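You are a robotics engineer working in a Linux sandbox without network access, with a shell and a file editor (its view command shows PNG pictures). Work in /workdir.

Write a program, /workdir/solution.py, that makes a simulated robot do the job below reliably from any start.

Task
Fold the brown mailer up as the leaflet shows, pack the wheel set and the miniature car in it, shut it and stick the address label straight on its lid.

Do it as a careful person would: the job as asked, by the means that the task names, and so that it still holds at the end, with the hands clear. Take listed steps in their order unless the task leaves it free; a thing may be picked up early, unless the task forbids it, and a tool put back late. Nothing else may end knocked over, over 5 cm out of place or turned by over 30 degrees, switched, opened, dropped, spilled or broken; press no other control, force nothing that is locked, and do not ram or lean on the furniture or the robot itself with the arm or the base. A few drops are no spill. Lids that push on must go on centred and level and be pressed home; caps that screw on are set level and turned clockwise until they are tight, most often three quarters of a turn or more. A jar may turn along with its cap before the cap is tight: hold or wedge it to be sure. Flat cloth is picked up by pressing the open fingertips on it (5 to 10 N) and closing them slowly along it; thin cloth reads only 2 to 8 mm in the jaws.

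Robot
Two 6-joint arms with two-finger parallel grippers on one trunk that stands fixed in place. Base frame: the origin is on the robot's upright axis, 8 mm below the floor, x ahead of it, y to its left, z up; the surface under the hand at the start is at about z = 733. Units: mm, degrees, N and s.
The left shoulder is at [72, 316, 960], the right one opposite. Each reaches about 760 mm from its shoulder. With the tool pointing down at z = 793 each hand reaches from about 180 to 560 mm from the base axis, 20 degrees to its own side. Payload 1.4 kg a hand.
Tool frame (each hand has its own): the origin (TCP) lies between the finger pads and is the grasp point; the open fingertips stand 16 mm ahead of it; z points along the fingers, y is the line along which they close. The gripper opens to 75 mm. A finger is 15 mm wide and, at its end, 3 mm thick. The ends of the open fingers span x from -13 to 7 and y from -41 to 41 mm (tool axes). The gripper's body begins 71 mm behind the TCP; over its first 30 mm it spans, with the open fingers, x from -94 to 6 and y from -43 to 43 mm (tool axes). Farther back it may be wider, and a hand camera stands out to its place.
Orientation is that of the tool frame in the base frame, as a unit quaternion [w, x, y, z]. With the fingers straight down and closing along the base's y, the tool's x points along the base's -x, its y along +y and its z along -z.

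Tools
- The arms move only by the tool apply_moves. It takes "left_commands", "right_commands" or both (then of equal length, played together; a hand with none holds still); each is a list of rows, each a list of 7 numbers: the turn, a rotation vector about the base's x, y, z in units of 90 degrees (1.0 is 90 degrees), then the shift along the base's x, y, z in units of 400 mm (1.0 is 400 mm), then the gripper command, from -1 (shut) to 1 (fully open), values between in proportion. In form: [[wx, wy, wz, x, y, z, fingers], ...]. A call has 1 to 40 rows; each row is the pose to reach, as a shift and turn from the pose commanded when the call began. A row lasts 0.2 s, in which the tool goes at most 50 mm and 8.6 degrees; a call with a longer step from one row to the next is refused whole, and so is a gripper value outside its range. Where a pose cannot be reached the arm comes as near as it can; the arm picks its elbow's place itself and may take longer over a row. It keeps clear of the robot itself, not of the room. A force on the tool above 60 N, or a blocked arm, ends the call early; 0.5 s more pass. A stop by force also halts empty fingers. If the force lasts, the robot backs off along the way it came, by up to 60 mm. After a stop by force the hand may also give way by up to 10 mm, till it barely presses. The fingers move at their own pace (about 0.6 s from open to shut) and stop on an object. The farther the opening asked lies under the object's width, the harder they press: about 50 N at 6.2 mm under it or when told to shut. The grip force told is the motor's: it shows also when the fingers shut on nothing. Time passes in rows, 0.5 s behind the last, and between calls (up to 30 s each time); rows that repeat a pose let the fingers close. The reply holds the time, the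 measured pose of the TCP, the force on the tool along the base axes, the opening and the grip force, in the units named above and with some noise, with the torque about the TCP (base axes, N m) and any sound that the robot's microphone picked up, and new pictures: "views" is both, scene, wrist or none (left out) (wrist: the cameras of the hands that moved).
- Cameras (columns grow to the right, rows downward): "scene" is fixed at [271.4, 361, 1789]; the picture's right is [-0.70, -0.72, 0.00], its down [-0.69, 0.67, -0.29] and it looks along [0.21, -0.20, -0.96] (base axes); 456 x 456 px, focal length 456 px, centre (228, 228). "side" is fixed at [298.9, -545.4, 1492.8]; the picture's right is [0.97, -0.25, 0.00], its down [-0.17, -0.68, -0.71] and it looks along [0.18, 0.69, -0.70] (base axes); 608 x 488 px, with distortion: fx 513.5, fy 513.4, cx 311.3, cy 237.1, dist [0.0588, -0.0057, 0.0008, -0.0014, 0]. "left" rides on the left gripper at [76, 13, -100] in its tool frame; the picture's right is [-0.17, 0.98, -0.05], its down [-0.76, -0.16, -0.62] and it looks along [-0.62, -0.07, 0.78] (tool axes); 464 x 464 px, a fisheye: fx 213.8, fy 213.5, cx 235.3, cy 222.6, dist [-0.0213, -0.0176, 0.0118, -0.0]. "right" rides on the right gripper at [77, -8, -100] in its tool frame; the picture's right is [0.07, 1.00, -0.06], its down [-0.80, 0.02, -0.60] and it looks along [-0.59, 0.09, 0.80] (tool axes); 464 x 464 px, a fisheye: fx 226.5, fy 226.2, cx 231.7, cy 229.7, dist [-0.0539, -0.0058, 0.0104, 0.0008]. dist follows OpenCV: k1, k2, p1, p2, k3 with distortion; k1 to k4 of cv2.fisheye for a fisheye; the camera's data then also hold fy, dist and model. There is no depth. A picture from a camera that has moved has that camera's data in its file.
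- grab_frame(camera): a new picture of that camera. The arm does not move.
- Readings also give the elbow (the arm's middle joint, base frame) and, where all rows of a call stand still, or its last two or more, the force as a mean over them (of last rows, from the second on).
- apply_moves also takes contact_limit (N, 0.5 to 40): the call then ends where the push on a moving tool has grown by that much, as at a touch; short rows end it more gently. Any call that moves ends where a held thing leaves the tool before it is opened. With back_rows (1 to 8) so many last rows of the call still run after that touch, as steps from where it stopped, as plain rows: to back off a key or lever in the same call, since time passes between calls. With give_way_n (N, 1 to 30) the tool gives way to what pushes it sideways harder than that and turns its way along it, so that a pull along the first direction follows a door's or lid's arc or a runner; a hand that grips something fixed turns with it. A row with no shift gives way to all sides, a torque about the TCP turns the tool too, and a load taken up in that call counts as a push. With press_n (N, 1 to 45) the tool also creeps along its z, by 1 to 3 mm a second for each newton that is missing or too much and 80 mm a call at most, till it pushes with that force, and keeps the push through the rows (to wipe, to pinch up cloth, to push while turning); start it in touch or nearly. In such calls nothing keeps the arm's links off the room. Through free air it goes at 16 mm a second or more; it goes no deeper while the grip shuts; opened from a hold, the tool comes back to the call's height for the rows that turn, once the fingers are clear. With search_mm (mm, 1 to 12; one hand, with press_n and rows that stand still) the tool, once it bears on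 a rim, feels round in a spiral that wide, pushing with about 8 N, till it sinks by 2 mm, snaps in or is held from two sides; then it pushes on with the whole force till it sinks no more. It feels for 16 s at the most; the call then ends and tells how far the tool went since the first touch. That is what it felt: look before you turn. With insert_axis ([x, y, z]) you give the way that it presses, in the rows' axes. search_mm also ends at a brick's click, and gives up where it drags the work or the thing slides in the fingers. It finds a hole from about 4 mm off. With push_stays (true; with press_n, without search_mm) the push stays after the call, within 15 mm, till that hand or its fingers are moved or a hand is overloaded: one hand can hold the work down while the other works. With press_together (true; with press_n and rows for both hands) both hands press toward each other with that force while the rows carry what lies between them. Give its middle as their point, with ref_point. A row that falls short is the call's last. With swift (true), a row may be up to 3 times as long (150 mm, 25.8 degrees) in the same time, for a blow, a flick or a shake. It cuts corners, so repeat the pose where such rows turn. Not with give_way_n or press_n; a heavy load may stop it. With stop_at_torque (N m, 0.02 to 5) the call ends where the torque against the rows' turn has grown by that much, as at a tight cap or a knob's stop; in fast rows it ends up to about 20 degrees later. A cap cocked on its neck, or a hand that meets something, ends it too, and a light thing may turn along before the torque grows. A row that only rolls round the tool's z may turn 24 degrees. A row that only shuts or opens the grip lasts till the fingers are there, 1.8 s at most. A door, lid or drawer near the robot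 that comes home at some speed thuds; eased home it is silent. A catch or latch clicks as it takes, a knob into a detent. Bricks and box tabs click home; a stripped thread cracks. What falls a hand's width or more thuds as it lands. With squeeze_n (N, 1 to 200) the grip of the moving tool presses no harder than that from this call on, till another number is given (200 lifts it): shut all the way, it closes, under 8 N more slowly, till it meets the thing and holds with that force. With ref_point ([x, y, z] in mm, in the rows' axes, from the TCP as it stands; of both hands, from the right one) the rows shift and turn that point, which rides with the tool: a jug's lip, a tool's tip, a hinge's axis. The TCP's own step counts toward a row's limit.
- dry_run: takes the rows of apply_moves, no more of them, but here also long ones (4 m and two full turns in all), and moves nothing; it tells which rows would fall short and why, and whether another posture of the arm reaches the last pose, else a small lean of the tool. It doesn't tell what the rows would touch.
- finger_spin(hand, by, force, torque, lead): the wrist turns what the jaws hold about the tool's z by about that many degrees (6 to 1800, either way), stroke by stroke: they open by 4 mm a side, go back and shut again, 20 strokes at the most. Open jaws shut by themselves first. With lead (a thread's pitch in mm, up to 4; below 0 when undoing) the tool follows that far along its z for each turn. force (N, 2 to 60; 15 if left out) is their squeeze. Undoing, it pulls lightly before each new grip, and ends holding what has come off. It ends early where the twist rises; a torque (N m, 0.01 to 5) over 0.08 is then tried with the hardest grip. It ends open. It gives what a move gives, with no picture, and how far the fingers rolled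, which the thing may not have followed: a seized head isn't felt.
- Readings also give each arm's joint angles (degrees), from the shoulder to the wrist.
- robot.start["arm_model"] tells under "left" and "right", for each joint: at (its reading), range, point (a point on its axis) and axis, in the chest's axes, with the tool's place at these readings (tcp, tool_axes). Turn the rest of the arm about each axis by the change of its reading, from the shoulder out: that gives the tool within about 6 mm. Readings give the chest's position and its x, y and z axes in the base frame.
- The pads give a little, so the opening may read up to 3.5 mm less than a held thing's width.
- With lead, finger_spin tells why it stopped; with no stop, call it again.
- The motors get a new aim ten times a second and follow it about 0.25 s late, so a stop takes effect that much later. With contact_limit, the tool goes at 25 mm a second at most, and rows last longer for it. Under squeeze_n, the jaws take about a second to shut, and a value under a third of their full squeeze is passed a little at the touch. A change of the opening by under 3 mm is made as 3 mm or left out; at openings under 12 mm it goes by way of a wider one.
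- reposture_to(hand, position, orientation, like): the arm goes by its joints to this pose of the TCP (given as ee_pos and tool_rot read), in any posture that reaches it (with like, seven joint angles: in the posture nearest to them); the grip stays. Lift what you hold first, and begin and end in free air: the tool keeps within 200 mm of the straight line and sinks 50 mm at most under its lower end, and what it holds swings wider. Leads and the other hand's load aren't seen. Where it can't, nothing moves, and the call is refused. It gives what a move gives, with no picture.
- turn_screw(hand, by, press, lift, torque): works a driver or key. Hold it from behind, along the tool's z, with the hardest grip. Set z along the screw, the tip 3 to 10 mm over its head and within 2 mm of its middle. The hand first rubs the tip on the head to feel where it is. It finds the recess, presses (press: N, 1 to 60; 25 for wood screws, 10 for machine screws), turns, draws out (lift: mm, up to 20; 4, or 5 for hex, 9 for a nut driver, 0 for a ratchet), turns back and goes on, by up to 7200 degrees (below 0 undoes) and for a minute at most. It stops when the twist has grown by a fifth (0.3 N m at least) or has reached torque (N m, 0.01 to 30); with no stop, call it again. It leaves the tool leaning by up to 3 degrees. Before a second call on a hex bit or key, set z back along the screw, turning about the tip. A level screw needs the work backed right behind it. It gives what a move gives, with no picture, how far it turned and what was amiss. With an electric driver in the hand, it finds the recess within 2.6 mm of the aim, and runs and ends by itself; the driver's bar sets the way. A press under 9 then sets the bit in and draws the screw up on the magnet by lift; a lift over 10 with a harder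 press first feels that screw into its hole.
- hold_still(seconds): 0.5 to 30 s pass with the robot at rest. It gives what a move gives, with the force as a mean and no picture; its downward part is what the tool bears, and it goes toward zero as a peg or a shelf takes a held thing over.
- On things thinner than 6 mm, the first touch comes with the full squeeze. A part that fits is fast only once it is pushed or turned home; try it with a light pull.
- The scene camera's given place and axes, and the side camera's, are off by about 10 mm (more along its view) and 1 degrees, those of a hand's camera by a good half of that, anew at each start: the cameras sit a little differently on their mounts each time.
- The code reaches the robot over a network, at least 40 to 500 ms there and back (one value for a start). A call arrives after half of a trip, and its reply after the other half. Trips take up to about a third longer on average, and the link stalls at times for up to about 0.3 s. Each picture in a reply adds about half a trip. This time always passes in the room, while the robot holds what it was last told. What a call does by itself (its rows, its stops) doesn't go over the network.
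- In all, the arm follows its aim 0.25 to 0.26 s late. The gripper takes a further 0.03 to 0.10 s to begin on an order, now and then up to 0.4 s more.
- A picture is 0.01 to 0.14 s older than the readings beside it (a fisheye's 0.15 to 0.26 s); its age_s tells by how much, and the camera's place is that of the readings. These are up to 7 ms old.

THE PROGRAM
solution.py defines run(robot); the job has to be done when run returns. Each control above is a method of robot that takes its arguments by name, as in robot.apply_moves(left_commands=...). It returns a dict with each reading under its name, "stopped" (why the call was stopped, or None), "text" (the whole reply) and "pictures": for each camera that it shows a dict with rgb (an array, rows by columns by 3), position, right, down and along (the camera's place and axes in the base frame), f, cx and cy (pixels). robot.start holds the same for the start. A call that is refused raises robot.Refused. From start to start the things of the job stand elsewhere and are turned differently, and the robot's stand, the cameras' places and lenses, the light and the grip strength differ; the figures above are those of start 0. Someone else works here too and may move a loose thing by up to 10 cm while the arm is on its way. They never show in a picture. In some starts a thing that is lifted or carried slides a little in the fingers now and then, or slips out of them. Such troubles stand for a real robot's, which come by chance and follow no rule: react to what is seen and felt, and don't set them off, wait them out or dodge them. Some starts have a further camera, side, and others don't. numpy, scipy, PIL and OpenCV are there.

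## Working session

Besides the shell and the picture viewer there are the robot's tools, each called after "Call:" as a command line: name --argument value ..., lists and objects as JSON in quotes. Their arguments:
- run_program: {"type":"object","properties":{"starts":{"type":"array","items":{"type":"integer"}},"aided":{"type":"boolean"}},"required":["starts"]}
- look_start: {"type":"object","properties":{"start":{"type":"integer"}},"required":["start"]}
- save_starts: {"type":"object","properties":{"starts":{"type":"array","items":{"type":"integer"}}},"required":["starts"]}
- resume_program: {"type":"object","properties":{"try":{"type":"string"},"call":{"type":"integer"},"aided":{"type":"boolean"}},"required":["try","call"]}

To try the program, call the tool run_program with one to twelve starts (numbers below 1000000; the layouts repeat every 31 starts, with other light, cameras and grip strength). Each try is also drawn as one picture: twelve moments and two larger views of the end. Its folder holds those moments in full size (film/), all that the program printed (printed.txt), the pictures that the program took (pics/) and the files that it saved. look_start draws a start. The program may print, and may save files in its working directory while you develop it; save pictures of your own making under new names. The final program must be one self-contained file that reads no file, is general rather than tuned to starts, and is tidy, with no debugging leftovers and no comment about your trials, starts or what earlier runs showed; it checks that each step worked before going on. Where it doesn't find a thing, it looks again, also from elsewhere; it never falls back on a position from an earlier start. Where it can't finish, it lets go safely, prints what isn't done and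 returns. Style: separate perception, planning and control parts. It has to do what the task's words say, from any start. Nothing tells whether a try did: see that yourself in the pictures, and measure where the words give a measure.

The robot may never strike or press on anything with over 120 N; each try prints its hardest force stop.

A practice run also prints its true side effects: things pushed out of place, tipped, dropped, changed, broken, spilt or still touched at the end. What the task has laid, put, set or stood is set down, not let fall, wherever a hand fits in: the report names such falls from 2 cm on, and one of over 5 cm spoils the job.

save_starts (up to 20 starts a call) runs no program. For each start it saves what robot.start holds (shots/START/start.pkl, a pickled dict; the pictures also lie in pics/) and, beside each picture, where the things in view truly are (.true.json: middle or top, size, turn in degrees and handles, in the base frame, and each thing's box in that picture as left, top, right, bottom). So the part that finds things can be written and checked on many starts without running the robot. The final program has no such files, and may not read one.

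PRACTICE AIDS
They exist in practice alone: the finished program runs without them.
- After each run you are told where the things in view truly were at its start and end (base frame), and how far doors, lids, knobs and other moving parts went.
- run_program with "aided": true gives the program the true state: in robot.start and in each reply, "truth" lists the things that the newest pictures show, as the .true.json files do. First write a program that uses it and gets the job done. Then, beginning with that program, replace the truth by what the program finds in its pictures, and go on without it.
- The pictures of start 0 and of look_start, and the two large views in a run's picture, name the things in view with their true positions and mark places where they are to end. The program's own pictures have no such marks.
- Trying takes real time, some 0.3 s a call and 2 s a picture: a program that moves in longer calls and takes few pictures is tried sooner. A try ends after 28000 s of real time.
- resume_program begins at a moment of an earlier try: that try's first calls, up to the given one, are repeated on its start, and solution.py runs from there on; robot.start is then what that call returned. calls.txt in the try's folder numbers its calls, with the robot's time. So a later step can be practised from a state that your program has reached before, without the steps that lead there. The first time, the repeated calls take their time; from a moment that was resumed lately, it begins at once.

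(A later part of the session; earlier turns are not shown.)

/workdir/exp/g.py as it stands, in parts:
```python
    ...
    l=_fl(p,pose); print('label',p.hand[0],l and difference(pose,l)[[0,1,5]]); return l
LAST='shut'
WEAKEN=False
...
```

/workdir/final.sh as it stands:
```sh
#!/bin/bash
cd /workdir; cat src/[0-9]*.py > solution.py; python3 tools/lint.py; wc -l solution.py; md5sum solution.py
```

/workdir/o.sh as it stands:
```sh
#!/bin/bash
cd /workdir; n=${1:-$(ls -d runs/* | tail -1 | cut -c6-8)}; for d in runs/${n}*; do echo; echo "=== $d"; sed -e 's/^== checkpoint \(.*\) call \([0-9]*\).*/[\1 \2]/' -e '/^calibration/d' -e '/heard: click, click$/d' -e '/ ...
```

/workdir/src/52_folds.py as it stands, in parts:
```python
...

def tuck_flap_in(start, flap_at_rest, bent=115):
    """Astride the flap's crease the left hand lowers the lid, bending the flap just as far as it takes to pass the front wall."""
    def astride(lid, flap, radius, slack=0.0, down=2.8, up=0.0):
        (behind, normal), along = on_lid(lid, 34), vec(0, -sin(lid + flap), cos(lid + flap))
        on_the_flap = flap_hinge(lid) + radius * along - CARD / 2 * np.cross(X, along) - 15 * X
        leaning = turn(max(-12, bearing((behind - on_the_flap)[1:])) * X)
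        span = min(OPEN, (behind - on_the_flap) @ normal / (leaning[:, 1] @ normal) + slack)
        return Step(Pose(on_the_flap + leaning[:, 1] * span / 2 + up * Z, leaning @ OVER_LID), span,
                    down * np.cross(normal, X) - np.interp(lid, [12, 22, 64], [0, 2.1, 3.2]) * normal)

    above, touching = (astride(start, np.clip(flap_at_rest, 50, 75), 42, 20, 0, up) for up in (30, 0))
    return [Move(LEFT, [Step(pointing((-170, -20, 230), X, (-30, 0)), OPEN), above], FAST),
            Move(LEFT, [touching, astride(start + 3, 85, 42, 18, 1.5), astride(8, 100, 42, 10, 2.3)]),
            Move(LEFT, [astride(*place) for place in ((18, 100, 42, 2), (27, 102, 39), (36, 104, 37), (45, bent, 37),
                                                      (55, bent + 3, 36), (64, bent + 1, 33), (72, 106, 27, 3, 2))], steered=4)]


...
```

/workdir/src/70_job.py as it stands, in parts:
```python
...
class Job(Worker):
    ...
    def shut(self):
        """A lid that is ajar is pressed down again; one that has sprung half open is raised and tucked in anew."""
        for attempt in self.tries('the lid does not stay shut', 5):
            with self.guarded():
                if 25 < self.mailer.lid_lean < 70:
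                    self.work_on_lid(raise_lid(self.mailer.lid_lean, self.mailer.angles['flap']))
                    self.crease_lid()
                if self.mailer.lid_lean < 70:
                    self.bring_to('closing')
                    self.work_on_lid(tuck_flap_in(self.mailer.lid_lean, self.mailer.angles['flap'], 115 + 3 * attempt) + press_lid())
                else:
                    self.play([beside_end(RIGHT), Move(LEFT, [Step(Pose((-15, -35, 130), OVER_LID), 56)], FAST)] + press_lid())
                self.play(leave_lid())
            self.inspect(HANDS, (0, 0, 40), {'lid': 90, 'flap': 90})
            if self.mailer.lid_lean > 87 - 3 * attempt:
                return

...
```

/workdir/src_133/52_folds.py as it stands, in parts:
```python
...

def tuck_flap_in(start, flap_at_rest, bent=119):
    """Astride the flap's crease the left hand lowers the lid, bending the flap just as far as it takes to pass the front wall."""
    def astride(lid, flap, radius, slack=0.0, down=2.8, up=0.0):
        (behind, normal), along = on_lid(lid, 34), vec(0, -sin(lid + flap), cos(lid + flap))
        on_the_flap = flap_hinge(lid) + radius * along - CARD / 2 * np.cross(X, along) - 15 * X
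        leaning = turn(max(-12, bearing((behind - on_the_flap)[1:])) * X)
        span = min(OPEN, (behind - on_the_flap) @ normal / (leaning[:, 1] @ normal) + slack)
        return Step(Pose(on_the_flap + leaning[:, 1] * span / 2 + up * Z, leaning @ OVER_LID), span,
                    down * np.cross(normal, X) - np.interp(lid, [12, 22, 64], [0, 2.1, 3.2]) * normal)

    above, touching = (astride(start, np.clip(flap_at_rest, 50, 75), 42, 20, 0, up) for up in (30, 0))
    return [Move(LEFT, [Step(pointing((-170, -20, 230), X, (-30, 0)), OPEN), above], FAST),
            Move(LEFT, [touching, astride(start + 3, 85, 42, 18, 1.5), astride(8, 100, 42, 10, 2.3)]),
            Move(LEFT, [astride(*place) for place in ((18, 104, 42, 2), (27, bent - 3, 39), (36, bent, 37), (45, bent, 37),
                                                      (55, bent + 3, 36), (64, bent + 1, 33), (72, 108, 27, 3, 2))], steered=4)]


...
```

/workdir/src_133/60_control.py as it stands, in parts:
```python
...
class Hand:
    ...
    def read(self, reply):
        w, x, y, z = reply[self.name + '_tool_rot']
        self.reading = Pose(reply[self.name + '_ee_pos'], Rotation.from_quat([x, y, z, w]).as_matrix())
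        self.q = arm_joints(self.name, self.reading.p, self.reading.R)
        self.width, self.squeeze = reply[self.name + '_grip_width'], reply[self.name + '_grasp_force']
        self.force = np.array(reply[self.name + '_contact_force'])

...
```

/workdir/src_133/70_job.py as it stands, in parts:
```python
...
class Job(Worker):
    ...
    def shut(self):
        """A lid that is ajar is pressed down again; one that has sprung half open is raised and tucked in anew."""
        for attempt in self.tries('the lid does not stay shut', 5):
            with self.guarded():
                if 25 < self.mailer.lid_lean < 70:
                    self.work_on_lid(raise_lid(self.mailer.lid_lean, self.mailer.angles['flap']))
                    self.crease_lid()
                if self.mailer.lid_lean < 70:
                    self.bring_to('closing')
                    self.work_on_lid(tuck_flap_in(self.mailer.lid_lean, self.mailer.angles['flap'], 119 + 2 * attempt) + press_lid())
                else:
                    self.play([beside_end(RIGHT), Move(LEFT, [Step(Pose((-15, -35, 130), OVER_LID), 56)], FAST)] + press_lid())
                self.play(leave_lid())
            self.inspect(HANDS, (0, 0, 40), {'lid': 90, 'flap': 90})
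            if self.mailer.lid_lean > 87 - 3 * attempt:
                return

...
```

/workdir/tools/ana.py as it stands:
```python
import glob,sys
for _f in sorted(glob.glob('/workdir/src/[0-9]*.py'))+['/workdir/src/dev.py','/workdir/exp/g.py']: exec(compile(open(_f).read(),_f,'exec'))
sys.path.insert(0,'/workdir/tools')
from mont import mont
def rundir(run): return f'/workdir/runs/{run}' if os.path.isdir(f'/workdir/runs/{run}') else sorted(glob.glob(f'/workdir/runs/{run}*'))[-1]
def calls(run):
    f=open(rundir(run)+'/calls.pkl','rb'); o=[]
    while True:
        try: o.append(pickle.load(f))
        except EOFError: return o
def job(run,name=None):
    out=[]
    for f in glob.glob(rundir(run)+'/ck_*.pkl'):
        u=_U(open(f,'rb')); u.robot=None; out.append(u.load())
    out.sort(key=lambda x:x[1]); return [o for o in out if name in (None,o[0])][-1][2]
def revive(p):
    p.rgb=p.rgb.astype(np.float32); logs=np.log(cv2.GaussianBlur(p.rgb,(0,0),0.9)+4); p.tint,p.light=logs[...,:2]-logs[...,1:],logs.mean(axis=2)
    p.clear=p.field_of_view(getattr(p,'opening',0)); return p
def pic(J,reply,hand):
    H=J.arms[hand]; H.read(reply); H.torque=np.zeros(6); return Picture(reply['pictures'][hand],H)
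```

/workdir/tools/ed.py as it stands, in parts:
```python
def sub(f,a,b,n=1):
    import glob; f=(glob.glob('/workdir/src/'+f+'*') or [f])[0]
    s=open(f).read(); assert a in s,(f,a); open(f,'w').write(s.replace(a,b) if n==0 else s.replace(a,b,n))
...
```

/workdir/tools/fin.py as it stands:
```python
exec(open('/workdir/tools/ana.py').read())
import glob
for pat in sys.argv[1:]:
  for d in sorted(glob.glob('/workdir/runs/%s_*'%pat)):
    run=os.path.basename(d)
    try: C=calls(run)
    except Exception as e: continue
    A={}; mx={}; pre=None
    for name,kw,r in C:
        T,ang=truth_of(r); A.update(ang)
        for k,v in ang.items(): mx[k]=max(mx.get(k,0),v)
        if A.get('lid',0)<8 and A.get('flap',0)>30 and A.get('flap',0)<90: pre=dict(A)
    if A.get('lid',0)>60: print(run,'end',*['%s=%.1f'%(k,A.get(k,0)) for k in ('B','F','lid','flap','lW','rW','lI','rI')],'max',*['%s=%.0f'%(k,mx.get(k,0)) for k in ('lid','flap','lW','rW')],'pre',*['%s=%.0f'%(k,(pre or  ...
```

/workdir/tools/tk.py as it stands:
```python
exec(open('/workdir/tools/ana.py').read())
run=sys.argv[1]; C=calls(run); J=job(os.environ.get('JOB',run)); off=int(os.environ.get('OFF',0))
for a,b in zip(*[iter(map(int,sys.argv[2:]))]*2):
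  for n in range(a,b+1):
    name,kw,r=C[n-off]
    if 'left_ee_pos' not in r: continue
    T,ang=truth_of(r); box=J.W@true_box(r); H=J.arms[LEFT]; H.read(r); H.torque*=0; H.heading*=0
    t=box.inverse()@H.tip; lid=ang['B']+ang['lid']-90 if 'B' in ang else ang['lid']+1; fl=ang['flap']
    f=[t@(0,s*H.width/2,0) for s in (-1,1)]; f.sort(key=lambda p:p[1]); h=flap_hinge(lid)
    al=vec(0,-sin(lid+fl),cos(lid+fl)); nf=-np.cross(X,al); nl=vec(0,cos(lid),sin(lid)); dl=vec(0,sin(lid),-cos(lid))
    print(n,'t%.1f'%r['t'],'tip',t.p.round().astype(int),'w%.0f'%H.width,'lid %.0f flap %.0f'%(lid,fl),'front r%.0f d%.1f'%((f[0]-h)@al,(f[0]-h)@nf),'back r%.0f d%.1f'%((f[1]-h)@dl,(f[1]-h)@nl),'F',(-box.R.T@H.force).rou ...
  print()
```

Call:
resume_program --try "132_start227" --call 392 --aided true

```text
start 227: the program ran to its end; ended at 1230 s after 79 calls; force stops 0; side effects: none; picture: runs/134_start227/film.png
truly, at the start (base frame, mm): brown mailer middle [396.0, -80.0, 716.0], turned -57.0 degrees; wheel set middle [470.0, 171.0, 724.0], turned 60.0 degrees; brown mailer inside top [400.0, -78.0, 718.0], turned -57.0 degrees; miniature car middle [594.0, 277.0, 725.0], turned -48.0 degrees; address label middle [545.0, -347.0, 790.0], turned -119.0 degrees; brown mailer front wall middle [325.0, -126.0, 716.0], turned to 0.0 degrees (shut 90.0, open 0.0); brown mailer right front ear middle [385.0, -217.0, 716.0], turned to -0.0 degrees (shut 90.0, open 0.0); brown mailer right outer wall middle [461.0, -181.0, 716.0], turned to -0.0 degrees (shut 90.0, open 0.0); brown mailer right wall top middle [480.0, -211.0, 716.0], turned to 0.0 degrees (shut 90.0, open 0.0); brown mailer left front ear middle [267.0, -34.0, 716.0], turned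 to -0.0 degrees (shut 90.0, open 0.0); brown mailer right inner wall middle [499.0, -239.0, 716.0], turned to 0.0 degrees (shut 90.0, open 0.0); brown mailer back wall middle [468.0, -34.0, 716.0], turned to -0.0 degrees (shut 90.0, open 0.0); brown mailer right back ear middle [525.0, -126.0, 716.0], turned to 0.0 degrees (shut 90.0, open 0.0); brown mailer left outer wall middle [331.0, 21.0, 716.0], turned to -0.0 degrees (shut 90.0, open 0.0); brown mailer left wall top middle [313.0, 50.0, 716.0], turned to -0.0 degrees (shut 90.0, open 0.0); brown mailer left back ear middle [408.0, 56.0, 716.0], turned to 0.0 degrees (shut 90.0, open 0.0)
truly, at the end (base frame, mm): brown mailer middle [423.0, 97.0, 716.0], turned -94.0 degrees; wheel set middle [417.0, 78.0, 727.0], turned 176.0 degrees; brown mailer inside top [427.0, 96.0, 718.0], turned -94.0 degrees; miniature car middle [422.0, 134.0, 728.0], turned -3.0 degrees; address label middle [545.0, -347.0, 790.0], turned -119.0 degrees; brown mailer right wall top middle [418.0, 12.0, 779.0], turned to 94.2 degrees (shut 90.0, open 0.0); brown mailer left wall top middle [429.0, 182.0, 780.0], turned to 90.1 degrees (shut 90.0, open 0.0); brown mailer right lid wing middle [418.0, 21.0, 757.0], turned to 94.2 degrees (shut 90.0, open 0.0); brown mailer left lid wing middle [428.0, 172.0, 757.0], turned to 94.1 degrees (shut 90.0, open 0.0); brown mailer left outer wall middle [429.0, 185.0, 748.0], turned to 89.6 degrees (shut 90.0, open 0.0); brown mailer right outer wall middle [417.0, 8.0, 748.0], turned to 89.6 degrees (shut 90.0, open 0.0); brown mailer right back ear middle [447.0, 10.0, 746.0], turned to 90.0 degrees (shut 90.0, open 0.0); brown mailer left inner wall middle [429.0, 178.0, 749.0], turned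 to 89.3 degrees (shut 90.0, open 0.0); brown mailer right inner wall middle [418.0, 15.0, 748.0], turned to 85.2 degrees (shut 90.0, open 0.0); brown mailer left front ear middle [399.0, 184.0, 747.0], turned to 89.5 degrees (shut 90.0, open 0.0); brown mailer left back ear middle [458.0, 180.0, 746.0], turned to 89.5 degrees (shut 90.0, open 0.0)
truly, parts that move: brown mailer front wall turns from 90 (shut) to 0 (open) degrees: 0 at the start, 0 to 159.4 on the way, 89.3 at the end; brown mailer right front ear turns from 90 (shut) to 0 (open) degrees: -0 at the start, -72.8 to 171.9 on the way, 90 at the end; brown mailer right outer wall turns from 90 (shut) to 0 (open) degrees: -0 at the start, -0.2 to 90.6 on the way, 89.6 at the end; brown mailer right wall top turns from 90 (shut) to 0 (open) degrees: 0 at the start, 0 to 98.2 on the way, 94.2 at the end; brown mailer left front ear turns from 90 (shut) to 0 (open) degrees: -0 at the start, -72.8 to 172 on the way, 89.5 at the end; brown mailer right inner wall turns from 90 (shut) to 0 (open) degrees: 0 at the start, -0.2 to 107.1 on the way, 85.2 at the end; brown mailer back wall turns from 90 (shut) to 0 (open) degrees: -0 at the start, -0.1 to 153.7 on the way, 91.1 at the end; brown mailer right back ear turns from 90 (shut) to 0 (open) degrees: 0 at the start, -54.2 to 166.7 on the way, 90 at the end
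```

```bash
cd /workdir; ./o.sh | cut -c1-250; OFF=392 JOB=132_start227 python3 tools/tk.py 134 408 424
```

```text
=== runs/134_start227
resumed crease_lid 132_start227 0.10
 #409 l[-15 26 150] e[-1 -1 -1] F[1 -2 -2] w55 lid=8 flap=101
#412 stopped in row 2 (left hand): the held thing left the tool
 #419 tuck l15 f110 e3,0 p-0.3| l19 f107 e6,4 p-1.0| l44 f93 e-9,-5 p-1.2| l44 f92 e-9,-5 p-0.4| l45 f92 e-10,-5 p0.5| l56 f99 e-11,-8 p1.8| l55 f100 
 #419 l[-15 -29 79] e[3 23 19] F[2 2 -3] w42 rT=94 rI=85 lid=52 flap=117 moved[4 12 -6] t0
 #420 l[-15 -44 73] e[-2 4 -5] F[-1 -2 -5] w75 lid=86 flap=57 moved[-3 -6 3] t0
 #423 r[118 -25 100] e[3 -2 -12] F[0 -1 2] w0 
 #454 l[-15 26 150] e[0 -3 -2] F[-2 -3 -2] w56 lid=14 flap=98
 #461 tuck l25 f99 e-7,-6 p-0.3| l25 f98 e-7,-6 p0.3| l24 f98 e-4,-4 p0.9| l28 f102 e-0,-1 p0.9| l37 f106 e-0,-1 p1.3| l44 f118 e-1,0 p1.7| l57 f124 e
 #461 l[-15 -29 79] e[0 12 10] F[1 3 -5] w42 lid=57 flap=124
[shut 471]
408 t1084.2 tip [-14  44 213] w59 lid -0 flap 64 front r56 d27.4 back r-40 d19.4 F [0.5 4.8 1.3] sq0 W 94.1 94.3
409 t1087.5 tip [-15  23 149] w55 lid 9 flap 101 front r43 d2.5 back r26 d8.4 F [ 0.6 -1.6 -2.5] sq0 W 94.1 94.3
410 t1088.5 tip [-14  11 139] w42 lid 16 flap 110 front r40 d3.7 back r30 d-1.2 F [ 1.7  0.  -2.6] sq2 W 94.1 94.3
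411 t1089.5 tip [-14   4 134] w49 lid 20 flap 107 front r46 d3.2 back r32 d-1.2 F [ 0.7 -2.5 -4.7] sq2 W 94.1 94.3
412 t1090.9 tip [-14 -10 126] w45 lid 35 flap 101 front r35 d3.0 back r31 d1.2 F [-0.8  0.  -1.2] sq2 W 94.1 94.3
413 t1092.2 tip [-16 -20 116] w45 lid 45 flap 93 front r31 d2.3 back r32 d0.4 F [-0.1 -1.1 -3.9] sq2 W 94.1 94.3
414 t1093.1 tip [-16 -20 116] w45 lid 46 flap 92 front r30 d1.9 back r32 d0.9 F [-0.3 -0.1 -3.3] sq1 W 94.1 94.3
415 t1094.4 tip [-16 -19 116] w45 lid 46 flap 92 front r30 d2.1 back r32 d1.2 F [ 0.3 -1.  -3.3] sq2 W 94.1 94.3
416 t1095.7 tip [-17 -25 102] w41 lid 57 flap 99 front r27 d1.3 back r31 d3.2 F [-0.3  0.7 -2.9] sq1 W 94.1 94.3
417 t1096.5 tip [-16 -24 105] w41 lid 56 flap 100 front r25 d1.1 back r30 d5.7 F [1.1 2.5 0.6] sq1 W 94.1 94.3
418 t1097.4 tip [-17 -21 108] w41 lid 55 flap 102 front r24 d-0.0 back r31 d8.4 F [ 0.4  0.8 -0.7] sq1 W 94.1 94.3
419 t1099.5 tip [-13 -19 100] w42 lid 53 flap 117 front r39 d0.0 back r32 d4.6 F [ 1.7  2.2 -2.9] sq0 W 94.1 94.2
420 t1102.0 tip [-15 -50  67] w75 lid 86 flap 57 front r28 d26.4 back r37 d0.3 F [-0.5 -1.8 -5. ] sq0 W 94.1 94.2
421 t1104.3 tip [-14 -49  60] w75 lid 88 flap 46 front r37 d12.9 back r38 d-0.3 F [  1.1   1.7 -12.1] sq0 W 94.1 94.2
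422 t1110.7 tip [-18 -53  55] w75 lid 88 flap 38 front r44 d7.2 back r34 d-4.6 F [ -0.3   2.5 -21.2] sq0 W 94.1 94.2
423 t1113.5 tip [-18 -53  55] w75 lid 88 flap 37 front r44 d6.4 back r34 d-4.5 F [  0.2   3.  -21.7] sq0 W 94.1 94.2
424 t1115.1 tip [-18 -53  55] w75 lid 88 flap 37 front r44 d6.4 back r34 d-4.5 F [  1.3   2.4 -22. ] sq0 W 94.1 94.2
```

```bash
cd /workdir && python3 tools/fin.py 134; cp src_133/*.py src/; python3 - <<'E'
exec(open('tools/ed.py').read())
sub('52_','bent=119','bent=115')
sub('70_','119 + 2 * attempt','115 + 3 * attempt')
E
./mk.sh exp/g.py; sed -n '/def follow/,/def settle/p' src/60_control.py
```

```text
134_start227 end B=91.1 F=89.3 lid=88.5 flap=91.1 lW=94.1 rW=94.2 lI=89.3 rI=85.2 max lid=92 flap=124 lW=94 rW=94 pre flap=65 lW=94 rW=94
    def follow(self, origin, goals, views=None, carrying=False, **options):
        """Plays commands call by call and keeps `origin` at the last one that the robot took.

        The path goes on after a row that falls a little short, and after card has slipped through the fingers.
        """
        setbacks = 0
        while goals:
            goals = self.within_limits(origin, goals)
            pictures = {'views': views} if views and len(goals) <= MAX_ROWS else {}
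            reply = self.robot.apply_moves(**self.rows(origin, goals[:MAX_ROWS]), **options, **pictures)
            self.take(reply)
            stopped, short = reply['stopped'], re.search(r'(\w+) hand out of reach.*short by ([\d.]+)', reply['text'])
            early = re.search(r'row (\d+)', stopped or short[0]) if stopped or short else None
            done = min(int(early[1]) if early else MAX_ROWS, len(goals))
            before = ([dict(origin)] + goals)[done - 1]
            origin.update(goals[done - 1])
            goals = [{**origin, **goal} for goal in goals[done - 1:]] if stopped else goals[done:]
            setbacks += bool(early)
            if stopped:
                origin.update({name: Step(self[name].reading, step.grip) for name, step in origin.items()})
                if carrying or 'left the tool' not in stopped or setbacks > 12:
                    raise Mishap(stopped)
            elif short:
                name, missing = short[1], float(short[2])
                origin[name] = origin[name].toward(before[name], missing / max(origin[name].pose.gap(before[name].pose)[0], missing, 1))
                self[name].in_doubt = True
                if missing > 20 or setbacks > 12:
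                    raise Mishap(short[0])
        return reply

    def can_reach(self, name, pose):
        """Whether a hand gets there past the robot's body and the other arm."""
        hand = copy(self[name])
        origin = {name: Step(hand.command, hand.step.grip)}
        with suppress(self.robot.Refused, Mishap):
            return 'short by' not in self.robot.dry_run(**self.rows(origin, [{name: hand.command_for(Step(pose, 0))}]))['text']
        return False

    @staticmethod
    def within_limits(origin, goals):
        rows = [origin]
        for goal in goals:
            last = rows[-1]
            count = 1 + int(max(max(np.divide(last[name].pose.gap(goal[name].pose), ROW_LIMITS)) for name in goal))
            rows += [{name: last[name].toward(goal[name], k / count) for name in goal} for k in range(1, count + 1)]
        return rows[1:]

    def sample(self, paths, speed, rest):
        now = {name: self[name].step for name in paths}
        rows = []
        for index in range(max(map(len, paths.values()))):
            goal = dict(now)
            for name, path in paths.items():
                if index < len(path):
                    step = path[index] if isinstance(path[index], Step) else Step(path[index])
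                    goal[name] = Step(step.pose, now[name].grip if step.grip is None else step.grip, step.push, step.contact)
            if max(now[name].pose.gap(goal[name].pose)[1] for name in paths) > 100:
                halfway = {name: self[name].halfway(now[name], goal[name]) for name in paths}
                rows += self.stretch(now, halfway, speed)
                now = halfway
            rows += self.stretch(now, goal, speed)
            now = goal
        return rows + rows[-1:] * rest

    @staticmethod
    def stretch(start, goal, speed):
        limits = (speed * ROW_TIME, min(7.0, speed * ROW_TIME * 0.6), 5.0)
        sizes = [(*start[name].pose.gap(goal[name].pose), np.linalg.norm(goal[name].push - start[name].push)) for name in goal]
        count = max(1, int(np.ceil(np.divide(sizes, limits).max() - 1e-6)))
        return [{name: start[name].toward(goal[name], k / count) for name in goal} for k in range(1, count + 1)]

    @staticmethod
    def rows(origin, commands):
        def row(start, step):
            return np.r_[turn_vector(step.pose.R @ start.R.T) / 90, (step.pose.p - start.p) / 400,
                         np.clip(2 * step.grip / OPEN - 1, -1, 1)].tolist()

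        return {name + '_commands': [row(origin[name].pose, steps[name]) for steps in commands] for name in commands[0]}

    def take(self, reply):
        self.sounds += ''.join(re.findall('heard.*', reply['text']))
        for hand in self.hands.values():
            hand.read(reply)
            hand.in_doubt |= bool(reply['stopped'])

    def settle(self, name):
```

Call:
resume_program --try "132_start227" --call 392 --aided true

```text
start 227: the program ran to its end; ended at 1122 s after 32 calls; force stops 0; side effects: none; picture: runs/135_start227/film.png
truly, at the start (base frame, mm): brown mailer middle [396.0, -80.0, 716.0], turned -57.0 degrees; wheel set middle [470.0, 171.0, 724.0], turned 60.0 degrees; brown mailer inside top [400.0, -78.0, 718.0], turned -57.0 degrees; miniature car middle [594.0, 277.0, 725.0], turned -48.0 degrees; address label middle [545.0, -347.0, 790.0], turned -119.0 degrees; brown mailer front wall middle [325.0, -126.0, 716.0], turned to 0.0 degrees (shut 90.0, open 0.0); brown mailer right front ear middle [385.0, -217.0, 716.0], turned to -0.0 degrees (shut 90.0, open 0.0); brown mailer right outer wall middle [461.0, -181.0, 716.0], turned to -0.0 degrees (shut 90.0, open 0.0); brown mailer right wall top middle [480.0, -211.0, 716.0], turned to 0.0 degrees (shut 90.0, open 0.0); brown mailer left front ear middle [267.0, -34.0, 716.0], turned to -0.0 degrees (shut 90.0, open 0.0); brown mailer right inner wall middle [499.0, -239.0, 716.0], turned to 0.0 degrees (shut 90.0, open 0.0); brown mailer back wall middle [468.0, -34.0, 716.0], turned to -0.0 degrees (shut 90.0, open 0.0); brown mailer right back ear middle [525.0, -126.0, 716.0], turned to 0.0 degrees (shut 90.0, open 0.0); brown mailer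 left outer wall middle [331.0, 21.0, 716.0], turned to -0.0 degrees (shut 90.0, open 0.0); brown mailer left wall top middle [313.0, 50.0, 716.0], turned to -0.0 degrees (shut 90.0, open 0.0); brown mailer left back ear middle [408.0, 56.0, 716.0], turned to 0.0 degrees (shut 90.0, open 0.0)
truly, at the end (base frame, mm): brown mailer middle [418.0, 101.0, 716.0], turned -90.0 degrees; wheel set middle [414.0, 81.0, 727.0], turned 180.0 degrees; brown mailer inside top [422.0, 101.0, 718.0], turned -90.0 degrees; miniature car middle [416.0, 137.0, 728.0], turned 0.0 degrees; address label middle [545.0, -347.0, 790.0], turned -119.0 degrees; brown mailer right wall top middle [418.0, 16.0, 780.0], turned to 90.4 degrees (shut 90.0, open 0.0); brown mailer left wall top middle [418.0, 186.0, 780.0], turned to 90.1 degrees (shut 90.0, open 0.0); brown mailer right outer wall middle [418.0, 12.0, 748.0], turned to 89.6 degrees (shut 90.0, open 0.0); brown mailer left outer wall middle [418.0, 189.0, 748.0], turned to 89.6 degrees (shut 90.0, open 0.0); brown mailer right lid wing middle [420.0, 26.0, 754.0], turned to 94.2 degrees (shut 90.0, open 0.0); brown mailer left lid wing middle [419.0, 176.0, 754.0], turned to 94.1 degrees (shut 90.0, open 0.0); brown mailer right inner wall middle [418.0, 19.0, 748.0], turned to 88.9 degrees (shut 90.0, open 0.0); brown mailer left inner wall middle [418.0, 182.0, 749.0], turned to 89.3 degrees (shut 90.0, open 0.0); brown mailer lid middle [419.0, 101.0, 777.0], turned to 91.5 degrees (shut 90.0, open 0.0); brown mailer back wall middle [471.0, 101.0, 748.0], turned to 91.0 degrees (shut 90.0, open 0.0); brown mailer tuck flap middle [367.0, 101.0, 747.0], turned to 88.1 degrees (shut 90.0, open 0.0)
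truly, parts that move: brown mailer front wall turns from 90 (shut) to 0 (open) degrees: 0 at the start, 0 to 91.2 on the way, 89.3 at the end; brown mailer right front ear turns from 90 (shut) to 0 (open) degrees: -0 at the start, -0 to -0 on the way, -0 at the end; brown mailer right outer wall turns from 90 (shut) to 0 (open) degrees: -0 at the start, -0 to 90.4 on the way, 89.6 at the end; brown mailer right wall top turns from 90 (shut) to 0 (open) degrees: 0 at the start, 0 to 90.5 on the way, 90.4 at the end; brown mailer left front ear turns from 90 (shut) to 0 (open) degrees: -0 at the start, -0 to -0 on the way, -0 at the end; brown mailer right inner wall turns from 90 (shut) to 0 (open) degrees: 0 at the start, 0 to 89 on the way, 88.9 at the end; brown mailer back wall turns from 90 (shut) to 0 (open) degrees: -0 at the start, -0 to 91.2 on the way, 91 at the end; brown mailer right back ear turns from 90 (shut) to 0 (open) degrees: 0 at the start, 0 to 0 on the way, 0 at the end
```

```bash
cd /workdir; ./final.sh; ./o.sh | cut -c1-250; OFF=392 JOB=132_start227 python3 tools/tk.py 135 408 418; python3 tools/fin.py 135
```

```text
2536 solution.py
99b8389c3e7f2efb8773233d43cbe9b9  solution.py

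=== runs/135_start227
resumed crease_lid 132_start227 0.10
 #409 l[-15 26 150] e[-1 -2 -1] F[1 -2 -3] w55 lid=8 flap=101
 #414 tuck l15 f104 e0,1 p-0.3| l25 f113 e1,2 p-0.7| l34 f116 e-0,0 p-0.5| l44 f115 e-1,0 p-0.0| l72 f104 e-3,-2 p0.9|
 #414 l[-15 -28 79] e[-1 -3 -2] F[0 1 -2] w42 lid=72 flap=104
[shut 424]
408 t1084.6 tip [-14  43 213] w59 lid -0 flap 64 front r57 d27.1 back r-40 d18.3 F [1.1 5.3 2.1] sq0 W 94.1 94.3
409 t1087.8 tip [-15  23 149] w55 lid 9 flap 101 front r43 d2.4 back r26 d8.5 F [ 0.5 -1.6 -2.6] sq0 W 94.1 94.3
410 t1088.9 tip [-15   9 138] w51 lid 16 flap 104 front r46 d3.0 back r33 d0.1 F [-1.4 -3.3 -2.2] sq0 W 94.1 94.3
411 t1090.0 tip [-15   2 129] w43 lid 26 flap 113 front r39 d2.5 back r33 d0.7 F [-0.9 -4.  -4.4] sq2 W 94.1 94.3
412 t1091.6 tip [-15  -7 119] w41 lid 36 flap 116 front r38 d2.5 back r34 d0.4 F [-0.7 -1.3 -4. ] sq4 W 94.1 94.3
413 t1092.7 tip [-15 -16 109] w41 lid 45 flap 115 front r38 d3.1 back r33 d0.1 F [-0.4 -2.5 -3. ] sq2 W 94.1 94.3
414 t1094.7 tip [-16 -31  76] w42 lid 73 flap 104 front r28 d2.6 back r34 d0.9 F [ 0.4  0.8 -2.2] sq3 W 94.1 94.3
415 t1097.2 tip [-18 -48  64] w75 lid 91 flap 90 front r1 d35.7 back r39 d1.5 F [-1.  -2.2 -1.5] sq1 W 94.1 94.2
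416 t1099.6 tip [-19 -49  57] w74 lid 92 flap 88 front r9 d35.7 back r38 d0.5 F [  1.3   1.5 -10.7] sq0 W 94.1 94.2
417 t1105.9 tip [-22 -53  53] w75 lid 92 flap 88 front r13 d39.9 back r34 d-3.1 F [  1.6   3.5 -22.3] sq0 W 94.1 94.2
418 t1108.6 tip [-22 -53  53] w75 lid 92 flap 88 front r13 d40.2 back r34 d-2.9 F [  1.4   3.7 -22. ] sq0 W 94.1 94.2

135_start227 end B=91.0 F=89.3 lid=91.5 flap=88.1 lW=94.1 rW=94.2 lI=89.3 rI=88.9 max lid=92 flap=116 lW=94 rW=94 pre flap=64 lW=94 rW=94
```

```bash
cd /workdir && cp -r src src_135 && sed -i "s/^LAST='shut'/LAST=None/" exp/g.py; grep -n -i "truth\|open(\|pickle\|debug\|trial \|TODO\|import " solution.py; grep -n "#" solution.py | grep -v "=====" | head -40; sed -n 1,30p solution.py; md5sum solution.py
```

```text
6:import re
7:from contextlib import contextmanager, suppress
8:from copy import copy
9:from functools import cached_property
10:from itertools import islice, product
12:import cv2
13:import numpy as np
14:from scipy.ndimage import minimum_filter
15:from scipy.optimize import least_squares
16:from scipy.spatial import ConvexHull, cKDTree
17:from scipy.spatial.transform import Rotation
850:        return picture.at(paper, trial @ (outline + gap * np.cross(tangents, Z) * vec(-1, 1)[:, None, None]))
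20:# Geometry
129:# Models: the arms
268:# Models: the mailer
269:#
270:# Its frame lies on the table under the middle of its floor: u along its length, v toward the lid, w up.
391:# Models: the other things on the table
435:# Perception: pictures
528:# Perception: the mailer's outline, and the arms' calibration on it
667:# Perception: the mailer as it is being folded
774:# Perception: the table, the label feeder and the goods
911:# Planning: poses and paths of the fingertips
982:# Planning: the folds, as moves in the mailer's frame
983:#
984:# The long walls are folded with the lid toward the left arm, all the rest with the lid away from the robot.
985:# A crease keeps about two thirds of a bend that is held for some seconds, so each panel is taken far past its place.
1306:# Planning: the goods and the label
1467:# Planning: where on the table each part of the work is done, and how the flat blank gets there
1668:# Control
1887:# The job: looking and moving
2109:# The job: its steps
"""Folds the brown mailer, packs the wheel set and the miniature car, shuts the lid and sticks the label on it.

The parts are geometry, models, perception, planning and control; the job, at the end, ties them together.
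Units are mm, degrees and N.
"""
import re
from contextlib import contextmanager, suppress
from copy import copy
from functools import cached_property
from itertools import islice, product

import cv2
import numpy as np
from scipy.ndimage import minimum_filter
from scipy.optimize import least_squares
from scipy.spatial import ConvexHull, cKDTree
from scipy.spatial.transform import Rotation

# =====================================================================================================
# Geometry
# =====================================================================================================

X, Y, Z = np.eye(3)
LEFT, RIGHT = 'left', 'right'
HANDS = (LEFT, RIGHT)
SIDE = {LEFT: 1, RIGHT: -1}
OTHER = {LEFT: RIGHT, RIGHT: LEFT}


class Failure(Exception):
99b8389c3e7f2efb8773233d43cbe9b9  solution.py
```

Call:
run_program --starts '[310,311,312,313,314,315,316,317,318,319]'

```text
start 310: the program ran to its end; ended at 1317 s after 514 calls; force stops 0; side effects: none; picture: runs/136_start310/film.png
truly, at the start (base frame, mm): brown mailer middle [445.0, 130.0, 734.0], turned 115.0 degrees; wheel set middle [459.0, 433.0, 742.0], turned 173.0 degrees; brown mailer inside top [441.0, 128.0, 736.0], turned 115.0 degrees; miniature car middle [298.0, 484.0, 743.0], turned -175.0 degrees; address label middle [509.0, -213.0, 808.0], turned -112.0 degrees; brown mailer tuck flap middle [220.0, 25.0, 734.0], turned to -0.0 degrees (shut 90.0, open 0.0); brown mailer lid middle [292.0, 59.0, 734.0], turned to -0.0 degrees (shut 90.0, open 0.0); brown mailer left lid wing middle [334.0, -32.0, 734.0], turned to 0.0 degrees (shut 90.0, open 0.0); brown mailer right inner wall middle [365.0, 302.0, 734.0], turned to 0.0 degrees (shut 90.0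, open 0.0); brown mailer right wall top middle [379.0, 270.0, 734.0], turned to 0.0 degrees (shut 90.0, open 0.0); brown mailer back wall middle [368.0, 94.0, 734.0], turned to -0.0 degrees (shut 90.0, open 0.0); brown mailer left back ear middle [415.0, -4.0, 734.0], turned to 0.0 degrees (shut 90.0, open 0.0); brown mailer right lid wing middle [250.0, 150.0, 734.0], turned to 0.0 degrees (shut 90.0, open 0.0); brown mailer right outer wall middle [394.0, 239.0, 734.0], turned to -0.0 degrees (shut 90.0, open 0.0); brown mailer right back ear middle [323.0, 193.0, 734.0], turned to 0.0 degrees (shut 90.0, open 0.0); brown mailer right front ear middle [475.0, 264.0, 734.0], turned to -0.0 degrees (shut 90.0, open 0.0)
truly, at the end (base frame, mm): brown mailer middle [410.0, 110.0, 734.0], turned -91.0 degrees; wheel set middle [404.0, 88.0, 745.0], turned 178.0 degrees; brown mailer inside top [414.0, 110.0, 736.0], turned -91.0 degrees; miniature car middle [405.0, 145.0, 746.0], turned 178.0 degrees; address label middle [409.0, 109.0, 797.0], turned -90.0 degrees; lemon jelly jar middle [531.0, -552.0, 765.0], turned -47.0 degrees; brown mailer left wall top middle [411.0, 195.0, 797.0], turned to 89.8 degrees (shut 90.0, open 0.0); brown mailer left front ear middle [381.0, 196.0, 764.0], turned to 89.5 degrees (shut 90.0, open 0.0); brown mailer left outer wall middle [411.0, 199.0, 766.0], turned to 89.6 degrees (shut 90.0, open 0.0); brown mailer left inner wall middle [411.0, 191.0, 766.0], turned to 89.6 degrees (shut 90.0, open 0.0); brown mailer left lid wing middle [412.0, 185.0, 772.0], turned to 94.2 degrees (shut 90.0, open 0.0); brown mailer left back ear middle [440.0, 195.0, 764.0], turned to 89.5 degrees (shut 90.0, open 0.0); grape jelly jar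 middle [619.0, -534.0, 765.0], turned -98.0 degrees
truly, parts that move: brown mailer tuck flap turns from 90 (shut) to 0 (open) degrees: -0 at the start, -55.6 to 124.7 on the way, 88.2 at the end; brown mailer lid turns from 90 (shut) to 0 (open) degrees: -0 at the start, -24.6 to 91.5 on the way, 91.4 at the end; brown mailer left lid wing turns from 90 (shut) to 0 (open) degrees: 0 at the start, -4.6 to 161.7 on the way, 94.2 at the end; brown mailer right inner wall turns from 90 (shut) to 0 (open) degrees: 0 at the start, -0.3 to 109.1 on the way, 89.2 at the end; brown mailer right wall top turns from 90 (shut) to 0 (open) degrees: 0 at the start, -2.3 to 98.1 on the way, 90.2 at the end; brown mailer back wall turns from 90 (shut) to 0 (open) degrees: -0 at the start, -0.3 to 155.3 on the way, 91.1 at the end; brown mailer left back ear turns from 90 (shut) to 0 (open) degrees: 0 at the start, -59.4 to 169.5 on the way, 89.5 at the end; brown mailer right lid wing turns from 90 (shut) to 0 (open) degrees: 0 at the start, 0 to 160 on the way, 93.2 at the end

start 311: the program ran to its end; ended at 107 s after 31 calls; force stops 0; side effects: none; picture: runs/136_start311/film.png
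truly, at the start (base frame, mm): brown mailer middle [363.0, 183.0, 727.0], turned 138.0 degrees; wheel set middle [241.0, 414.0, 734.0], turned 87.0 degrees; brown mailer inside top [360.0, 180.0, 729.0], turned 138.0 degrees; miniature car middle [379.0, 397.0, 735.0], turned -36.0 degrees; address label middle [514.0, -137.0, 801.0], turned -84.0 degrees; brown mailer lid middle [249.0, 59.0, 727.0], turned to -0.0 degrees (shut 90.0, open 0.0); brown mailer tuck flap middle [195.0, 0.0, 727.0], turned to -0.0 degrees (shut 90.0, open 0.0); brown mailer left lid wing middle [323.0, -9.0, 727.0], turned to 0.0 degrees (shut 90.0, open 0.0); brown mailer right front ear middle [339.0, 318.0, 727.0], turned to -0.0 degrees (shut 90.0, open 0.0); brown mailer right inner wall middle [223.0, 311.0, 727.0], turned to 0.0 degrees (shut 90.0, open 0.0); brown mailer right wall top middle [248.0, 288.0, 727.0], turned to 0.0 degrees (shut 90.0, open 0.0); brown mailer back wall middle [305.0, 121.0, 727.0], turned to -0.0 degrees (shut 90.0, open 0.0); brown mailer right outer wall middle [274.0, 264.0, 727.0], turned to -0.0 degrees (shut 90.0, open 0.0); brown mailer right lid wing middle [175.0, 127.0, 727.0], turned to 0.0 degrees (shut 90.0, open 0.0); brown mailer left back ear middle [386.0, 48.0, 727.0], turned to 0.0 degrees (shut 90.0, open 0.0); brown mailer right back ear middle [226.0, 195.0, 727.0], turned to 0.0 degrees (shut 90.0, open 0.0)
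truly, at the end (base frame, mm): brown mailer middle [363.0, 183.0, 727.0], turned 138.0 degrees; wheel set middle [241.0, 414.0, 734.0], turned 87.0 degrees; brown mailer inside top [360.0, 180.0, 729.0], turned 138.0 degrees; miniature car middle [379.0, 397.0, 735.0], turned -36.0 degrees; address label middle [514.0, -137.0, 801.0], turned -84.0 degrees; lemon jelly jar middle [389.0, -557.0, 758.0], turned -49.0 degrees; brown mailer right inner wall middle [223.0, 311.0, 727.0], turned to 0.0 degrees (shut 90.0, open 0.0); brown mailer right front ear middle [339.0, 318.0, 727.0], turned to -0.0 degrees (shut 90.0, open 0.0); brown mailer right wall top middle [248.0, 288.0, 727.0], turned to 0.0 degrees (shut 90.0, open 0.0); cherry jelly jar middle [404.0, -641.0, 758.0], turned -83.0 degrees; brown mailer right outer wall middle [274.0, 264.0, 727.0], turned to -0.0 degrees (shut 90.0, open 0.0); grape jelly jar middle [478.0, -542.0, 758.0], turned -100.0 degrees; mint jelly jar middle [492.0, -626.0, 758.0], turned -32.0 degrees; brown mailer right back ear middle [226.0, 195.0, 727.0], turned to 0.0 degrees (shut 90.0, open 0.0); brown mailer front wall middle [420.0, 246.0, 727.0], turned to 0.0 degrees (shut 90.0, open 0.0); peach jelly jar middle [584.0, -458.0, 758.0], turned -79.0 degrees
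truly, parts that move: brown mailer lid turns from 90 (shut) to 0 (open) degrees: -0 at the start, -0 to -0 on the way, -0 at the end; brown mailer tuck flap turns from 90 (shut) to 0 (open) degrees: -0 at the start, -0 to -0 on the way, -0 at the end; brown mailer left lid wing turns from 90 (shut) to 0 (open) degrees: 0 at the start, 0 to 0 on the way, 0 at the end; brown mailer right front ear turns from 90 (shut) to 0 (open) degrees: -0 at the start, -0 to -0 on the way, -0 at the end; brown mailer right inner wall turns from 90 (shut) to 0 (open) degrees: 0 at the start, 0 to 0 on the way, 0 at the end; brown mailer right wall top turns from 90 (shut) to 0 (open) degrees: 0 at the start, 0 to 0 on the way, 0 at the end; brown mailer back wall turns from 90 (shut) to 0 (open) degrees: -0 at the start, -0 to -0 on the way, -0 at the end; brown mailer right outer wall turns from 90 (shut) to 0 (open) degrees: -0 at the start, -0 to -0 on the way, -0 at the end
Stopped: the wheel set was not found. Not done: finding the things, laying the flat mailer out, lifting its edges, the back wall, the front wall, the right ears, the left ears, the left end wall, the right end wall, packing the goods, bending the flap and the wings, shutting the lid, sticking the label on, smoothing the label down straight.

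start 312: the program ran to its end; ended at 1173 s after 408 calls; force stops 0; side effects: none; picture: runs/136_start312/film.png
truly, at the start (base frame, mm): brown mailer middle [394.0, 108.0, 736.0], turned -122.0 degrees; wheel set middle [490.0, 399.0, 744.0], turned -89.0 degrees; brown mailer inside top [397.0, 106.0, 737.0], turned -122.0 degrees; miniature car middle [362.0, 407.0, 744.0], turned 138.0 degrees; address label middle [482.0, -283.0, 809.0], turned -48.0 degrees; brown mailer right wall top middle [312.0, -23.0, 736.0], turned to 0.0 degrees (shut 90.0, open 0.0); brown mailer right inner wall middle [293.0, -52.0, 736.0], turned to 0.0 degrees (shut 90.0, open 0.0); brown mailer right outer wall middle [330.0, 6.0, 736.0], turned to -0.0 degrees (shut 90.0, open 0.0); brown mailer right front ear middle [265.0, 60.0, 736.0], turned to -0.0 degrees (shut 90.0, open 0.0); brown mailer right back ear middle [407.0, -29.0, 736.0], turned to 0.0 degrees (shut 90.0, open 0.0); brown mailer left front ear middle [381.0, 244.0, 736.0], turned to -0.0 degrees (shut 90.0, open 0.0); brown mailer front wall middle [322.0, 153.0, 736.0], turned to 0.0 degrees (shut 90.0, open 0.0); brown mailer left outer wall middle [458.0, 209.0, 736.0], turned to -0.0 degrees (shut 90.0, open 0.0); brown mailer left wall top middle [476.0, 239.0, 736.0], turned to 0.0 degrees (shut 90.0, open 0.0); brown mailer back wall middle [466.0, 63.0, 736.0], turned to -0.0 degrees (shut 90.0, open 0.0); brown mailer left inner wall middle [494.0, 268.0, 736.0], turned to 0.0 degrees (shut 90.0, open 0.0)
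truly, at the end (base frame, mm): brown mailer middle [374.0, 63.0, 789.0], turned -55.0 degrees; wheel set middle [399.0, 49.0, 770.0], turned 35.0 degrees; brown mailer inside top [376.0, 64.0, 785.0], turned -55.0 degrees; miniature car middle [391.0, 113.0, 748.0], turned 24.0 degrees; address label middle [482.0, -283.0, 809.0], turned -48.0 degrees; lemon jelly jar middle [394.0, -555.0, 766.0], turned -39.0 degrees; cherry jelly jar middle [444.0, -616.0, 766.0], turned -86.0 degrees; grape jelly jar middle [514.0, -460.0, 766.0], turned -75.0 degrees; mint jelly jar middle [533.0, -606.0, 766.0], turned -35.0 degrees; brown mailer left front ear middle [349.0, 149.0, 820.0], turned to 89.5 degrees (shut 90.0, open 0.0); brown mailer left wall top middle [378.0, 169.0, 792.0], turned to 89.1 degrees (shut 90.0, open 0.0); brown mailer left outer wall middle [350.0, 154.0, 790.0], turned to 89.6 degrees (shut 90.0, open 0.0); brown mailer left lid wing middle [414.0, 212.0, 742.0], turned to -1.5 degrees (shut 90.0, open 0.0); brown mailer left inner wall middle [355.0, 148.0, 790.0], turned to 90.3 degrees (shut 90.0, open 0.0); peach jelly jar middle [590.0, -393.0, 766.0], turned -76.0 degrees; label feeder middle [514.0, -254.0, 772.0], turned -48.0 degrees
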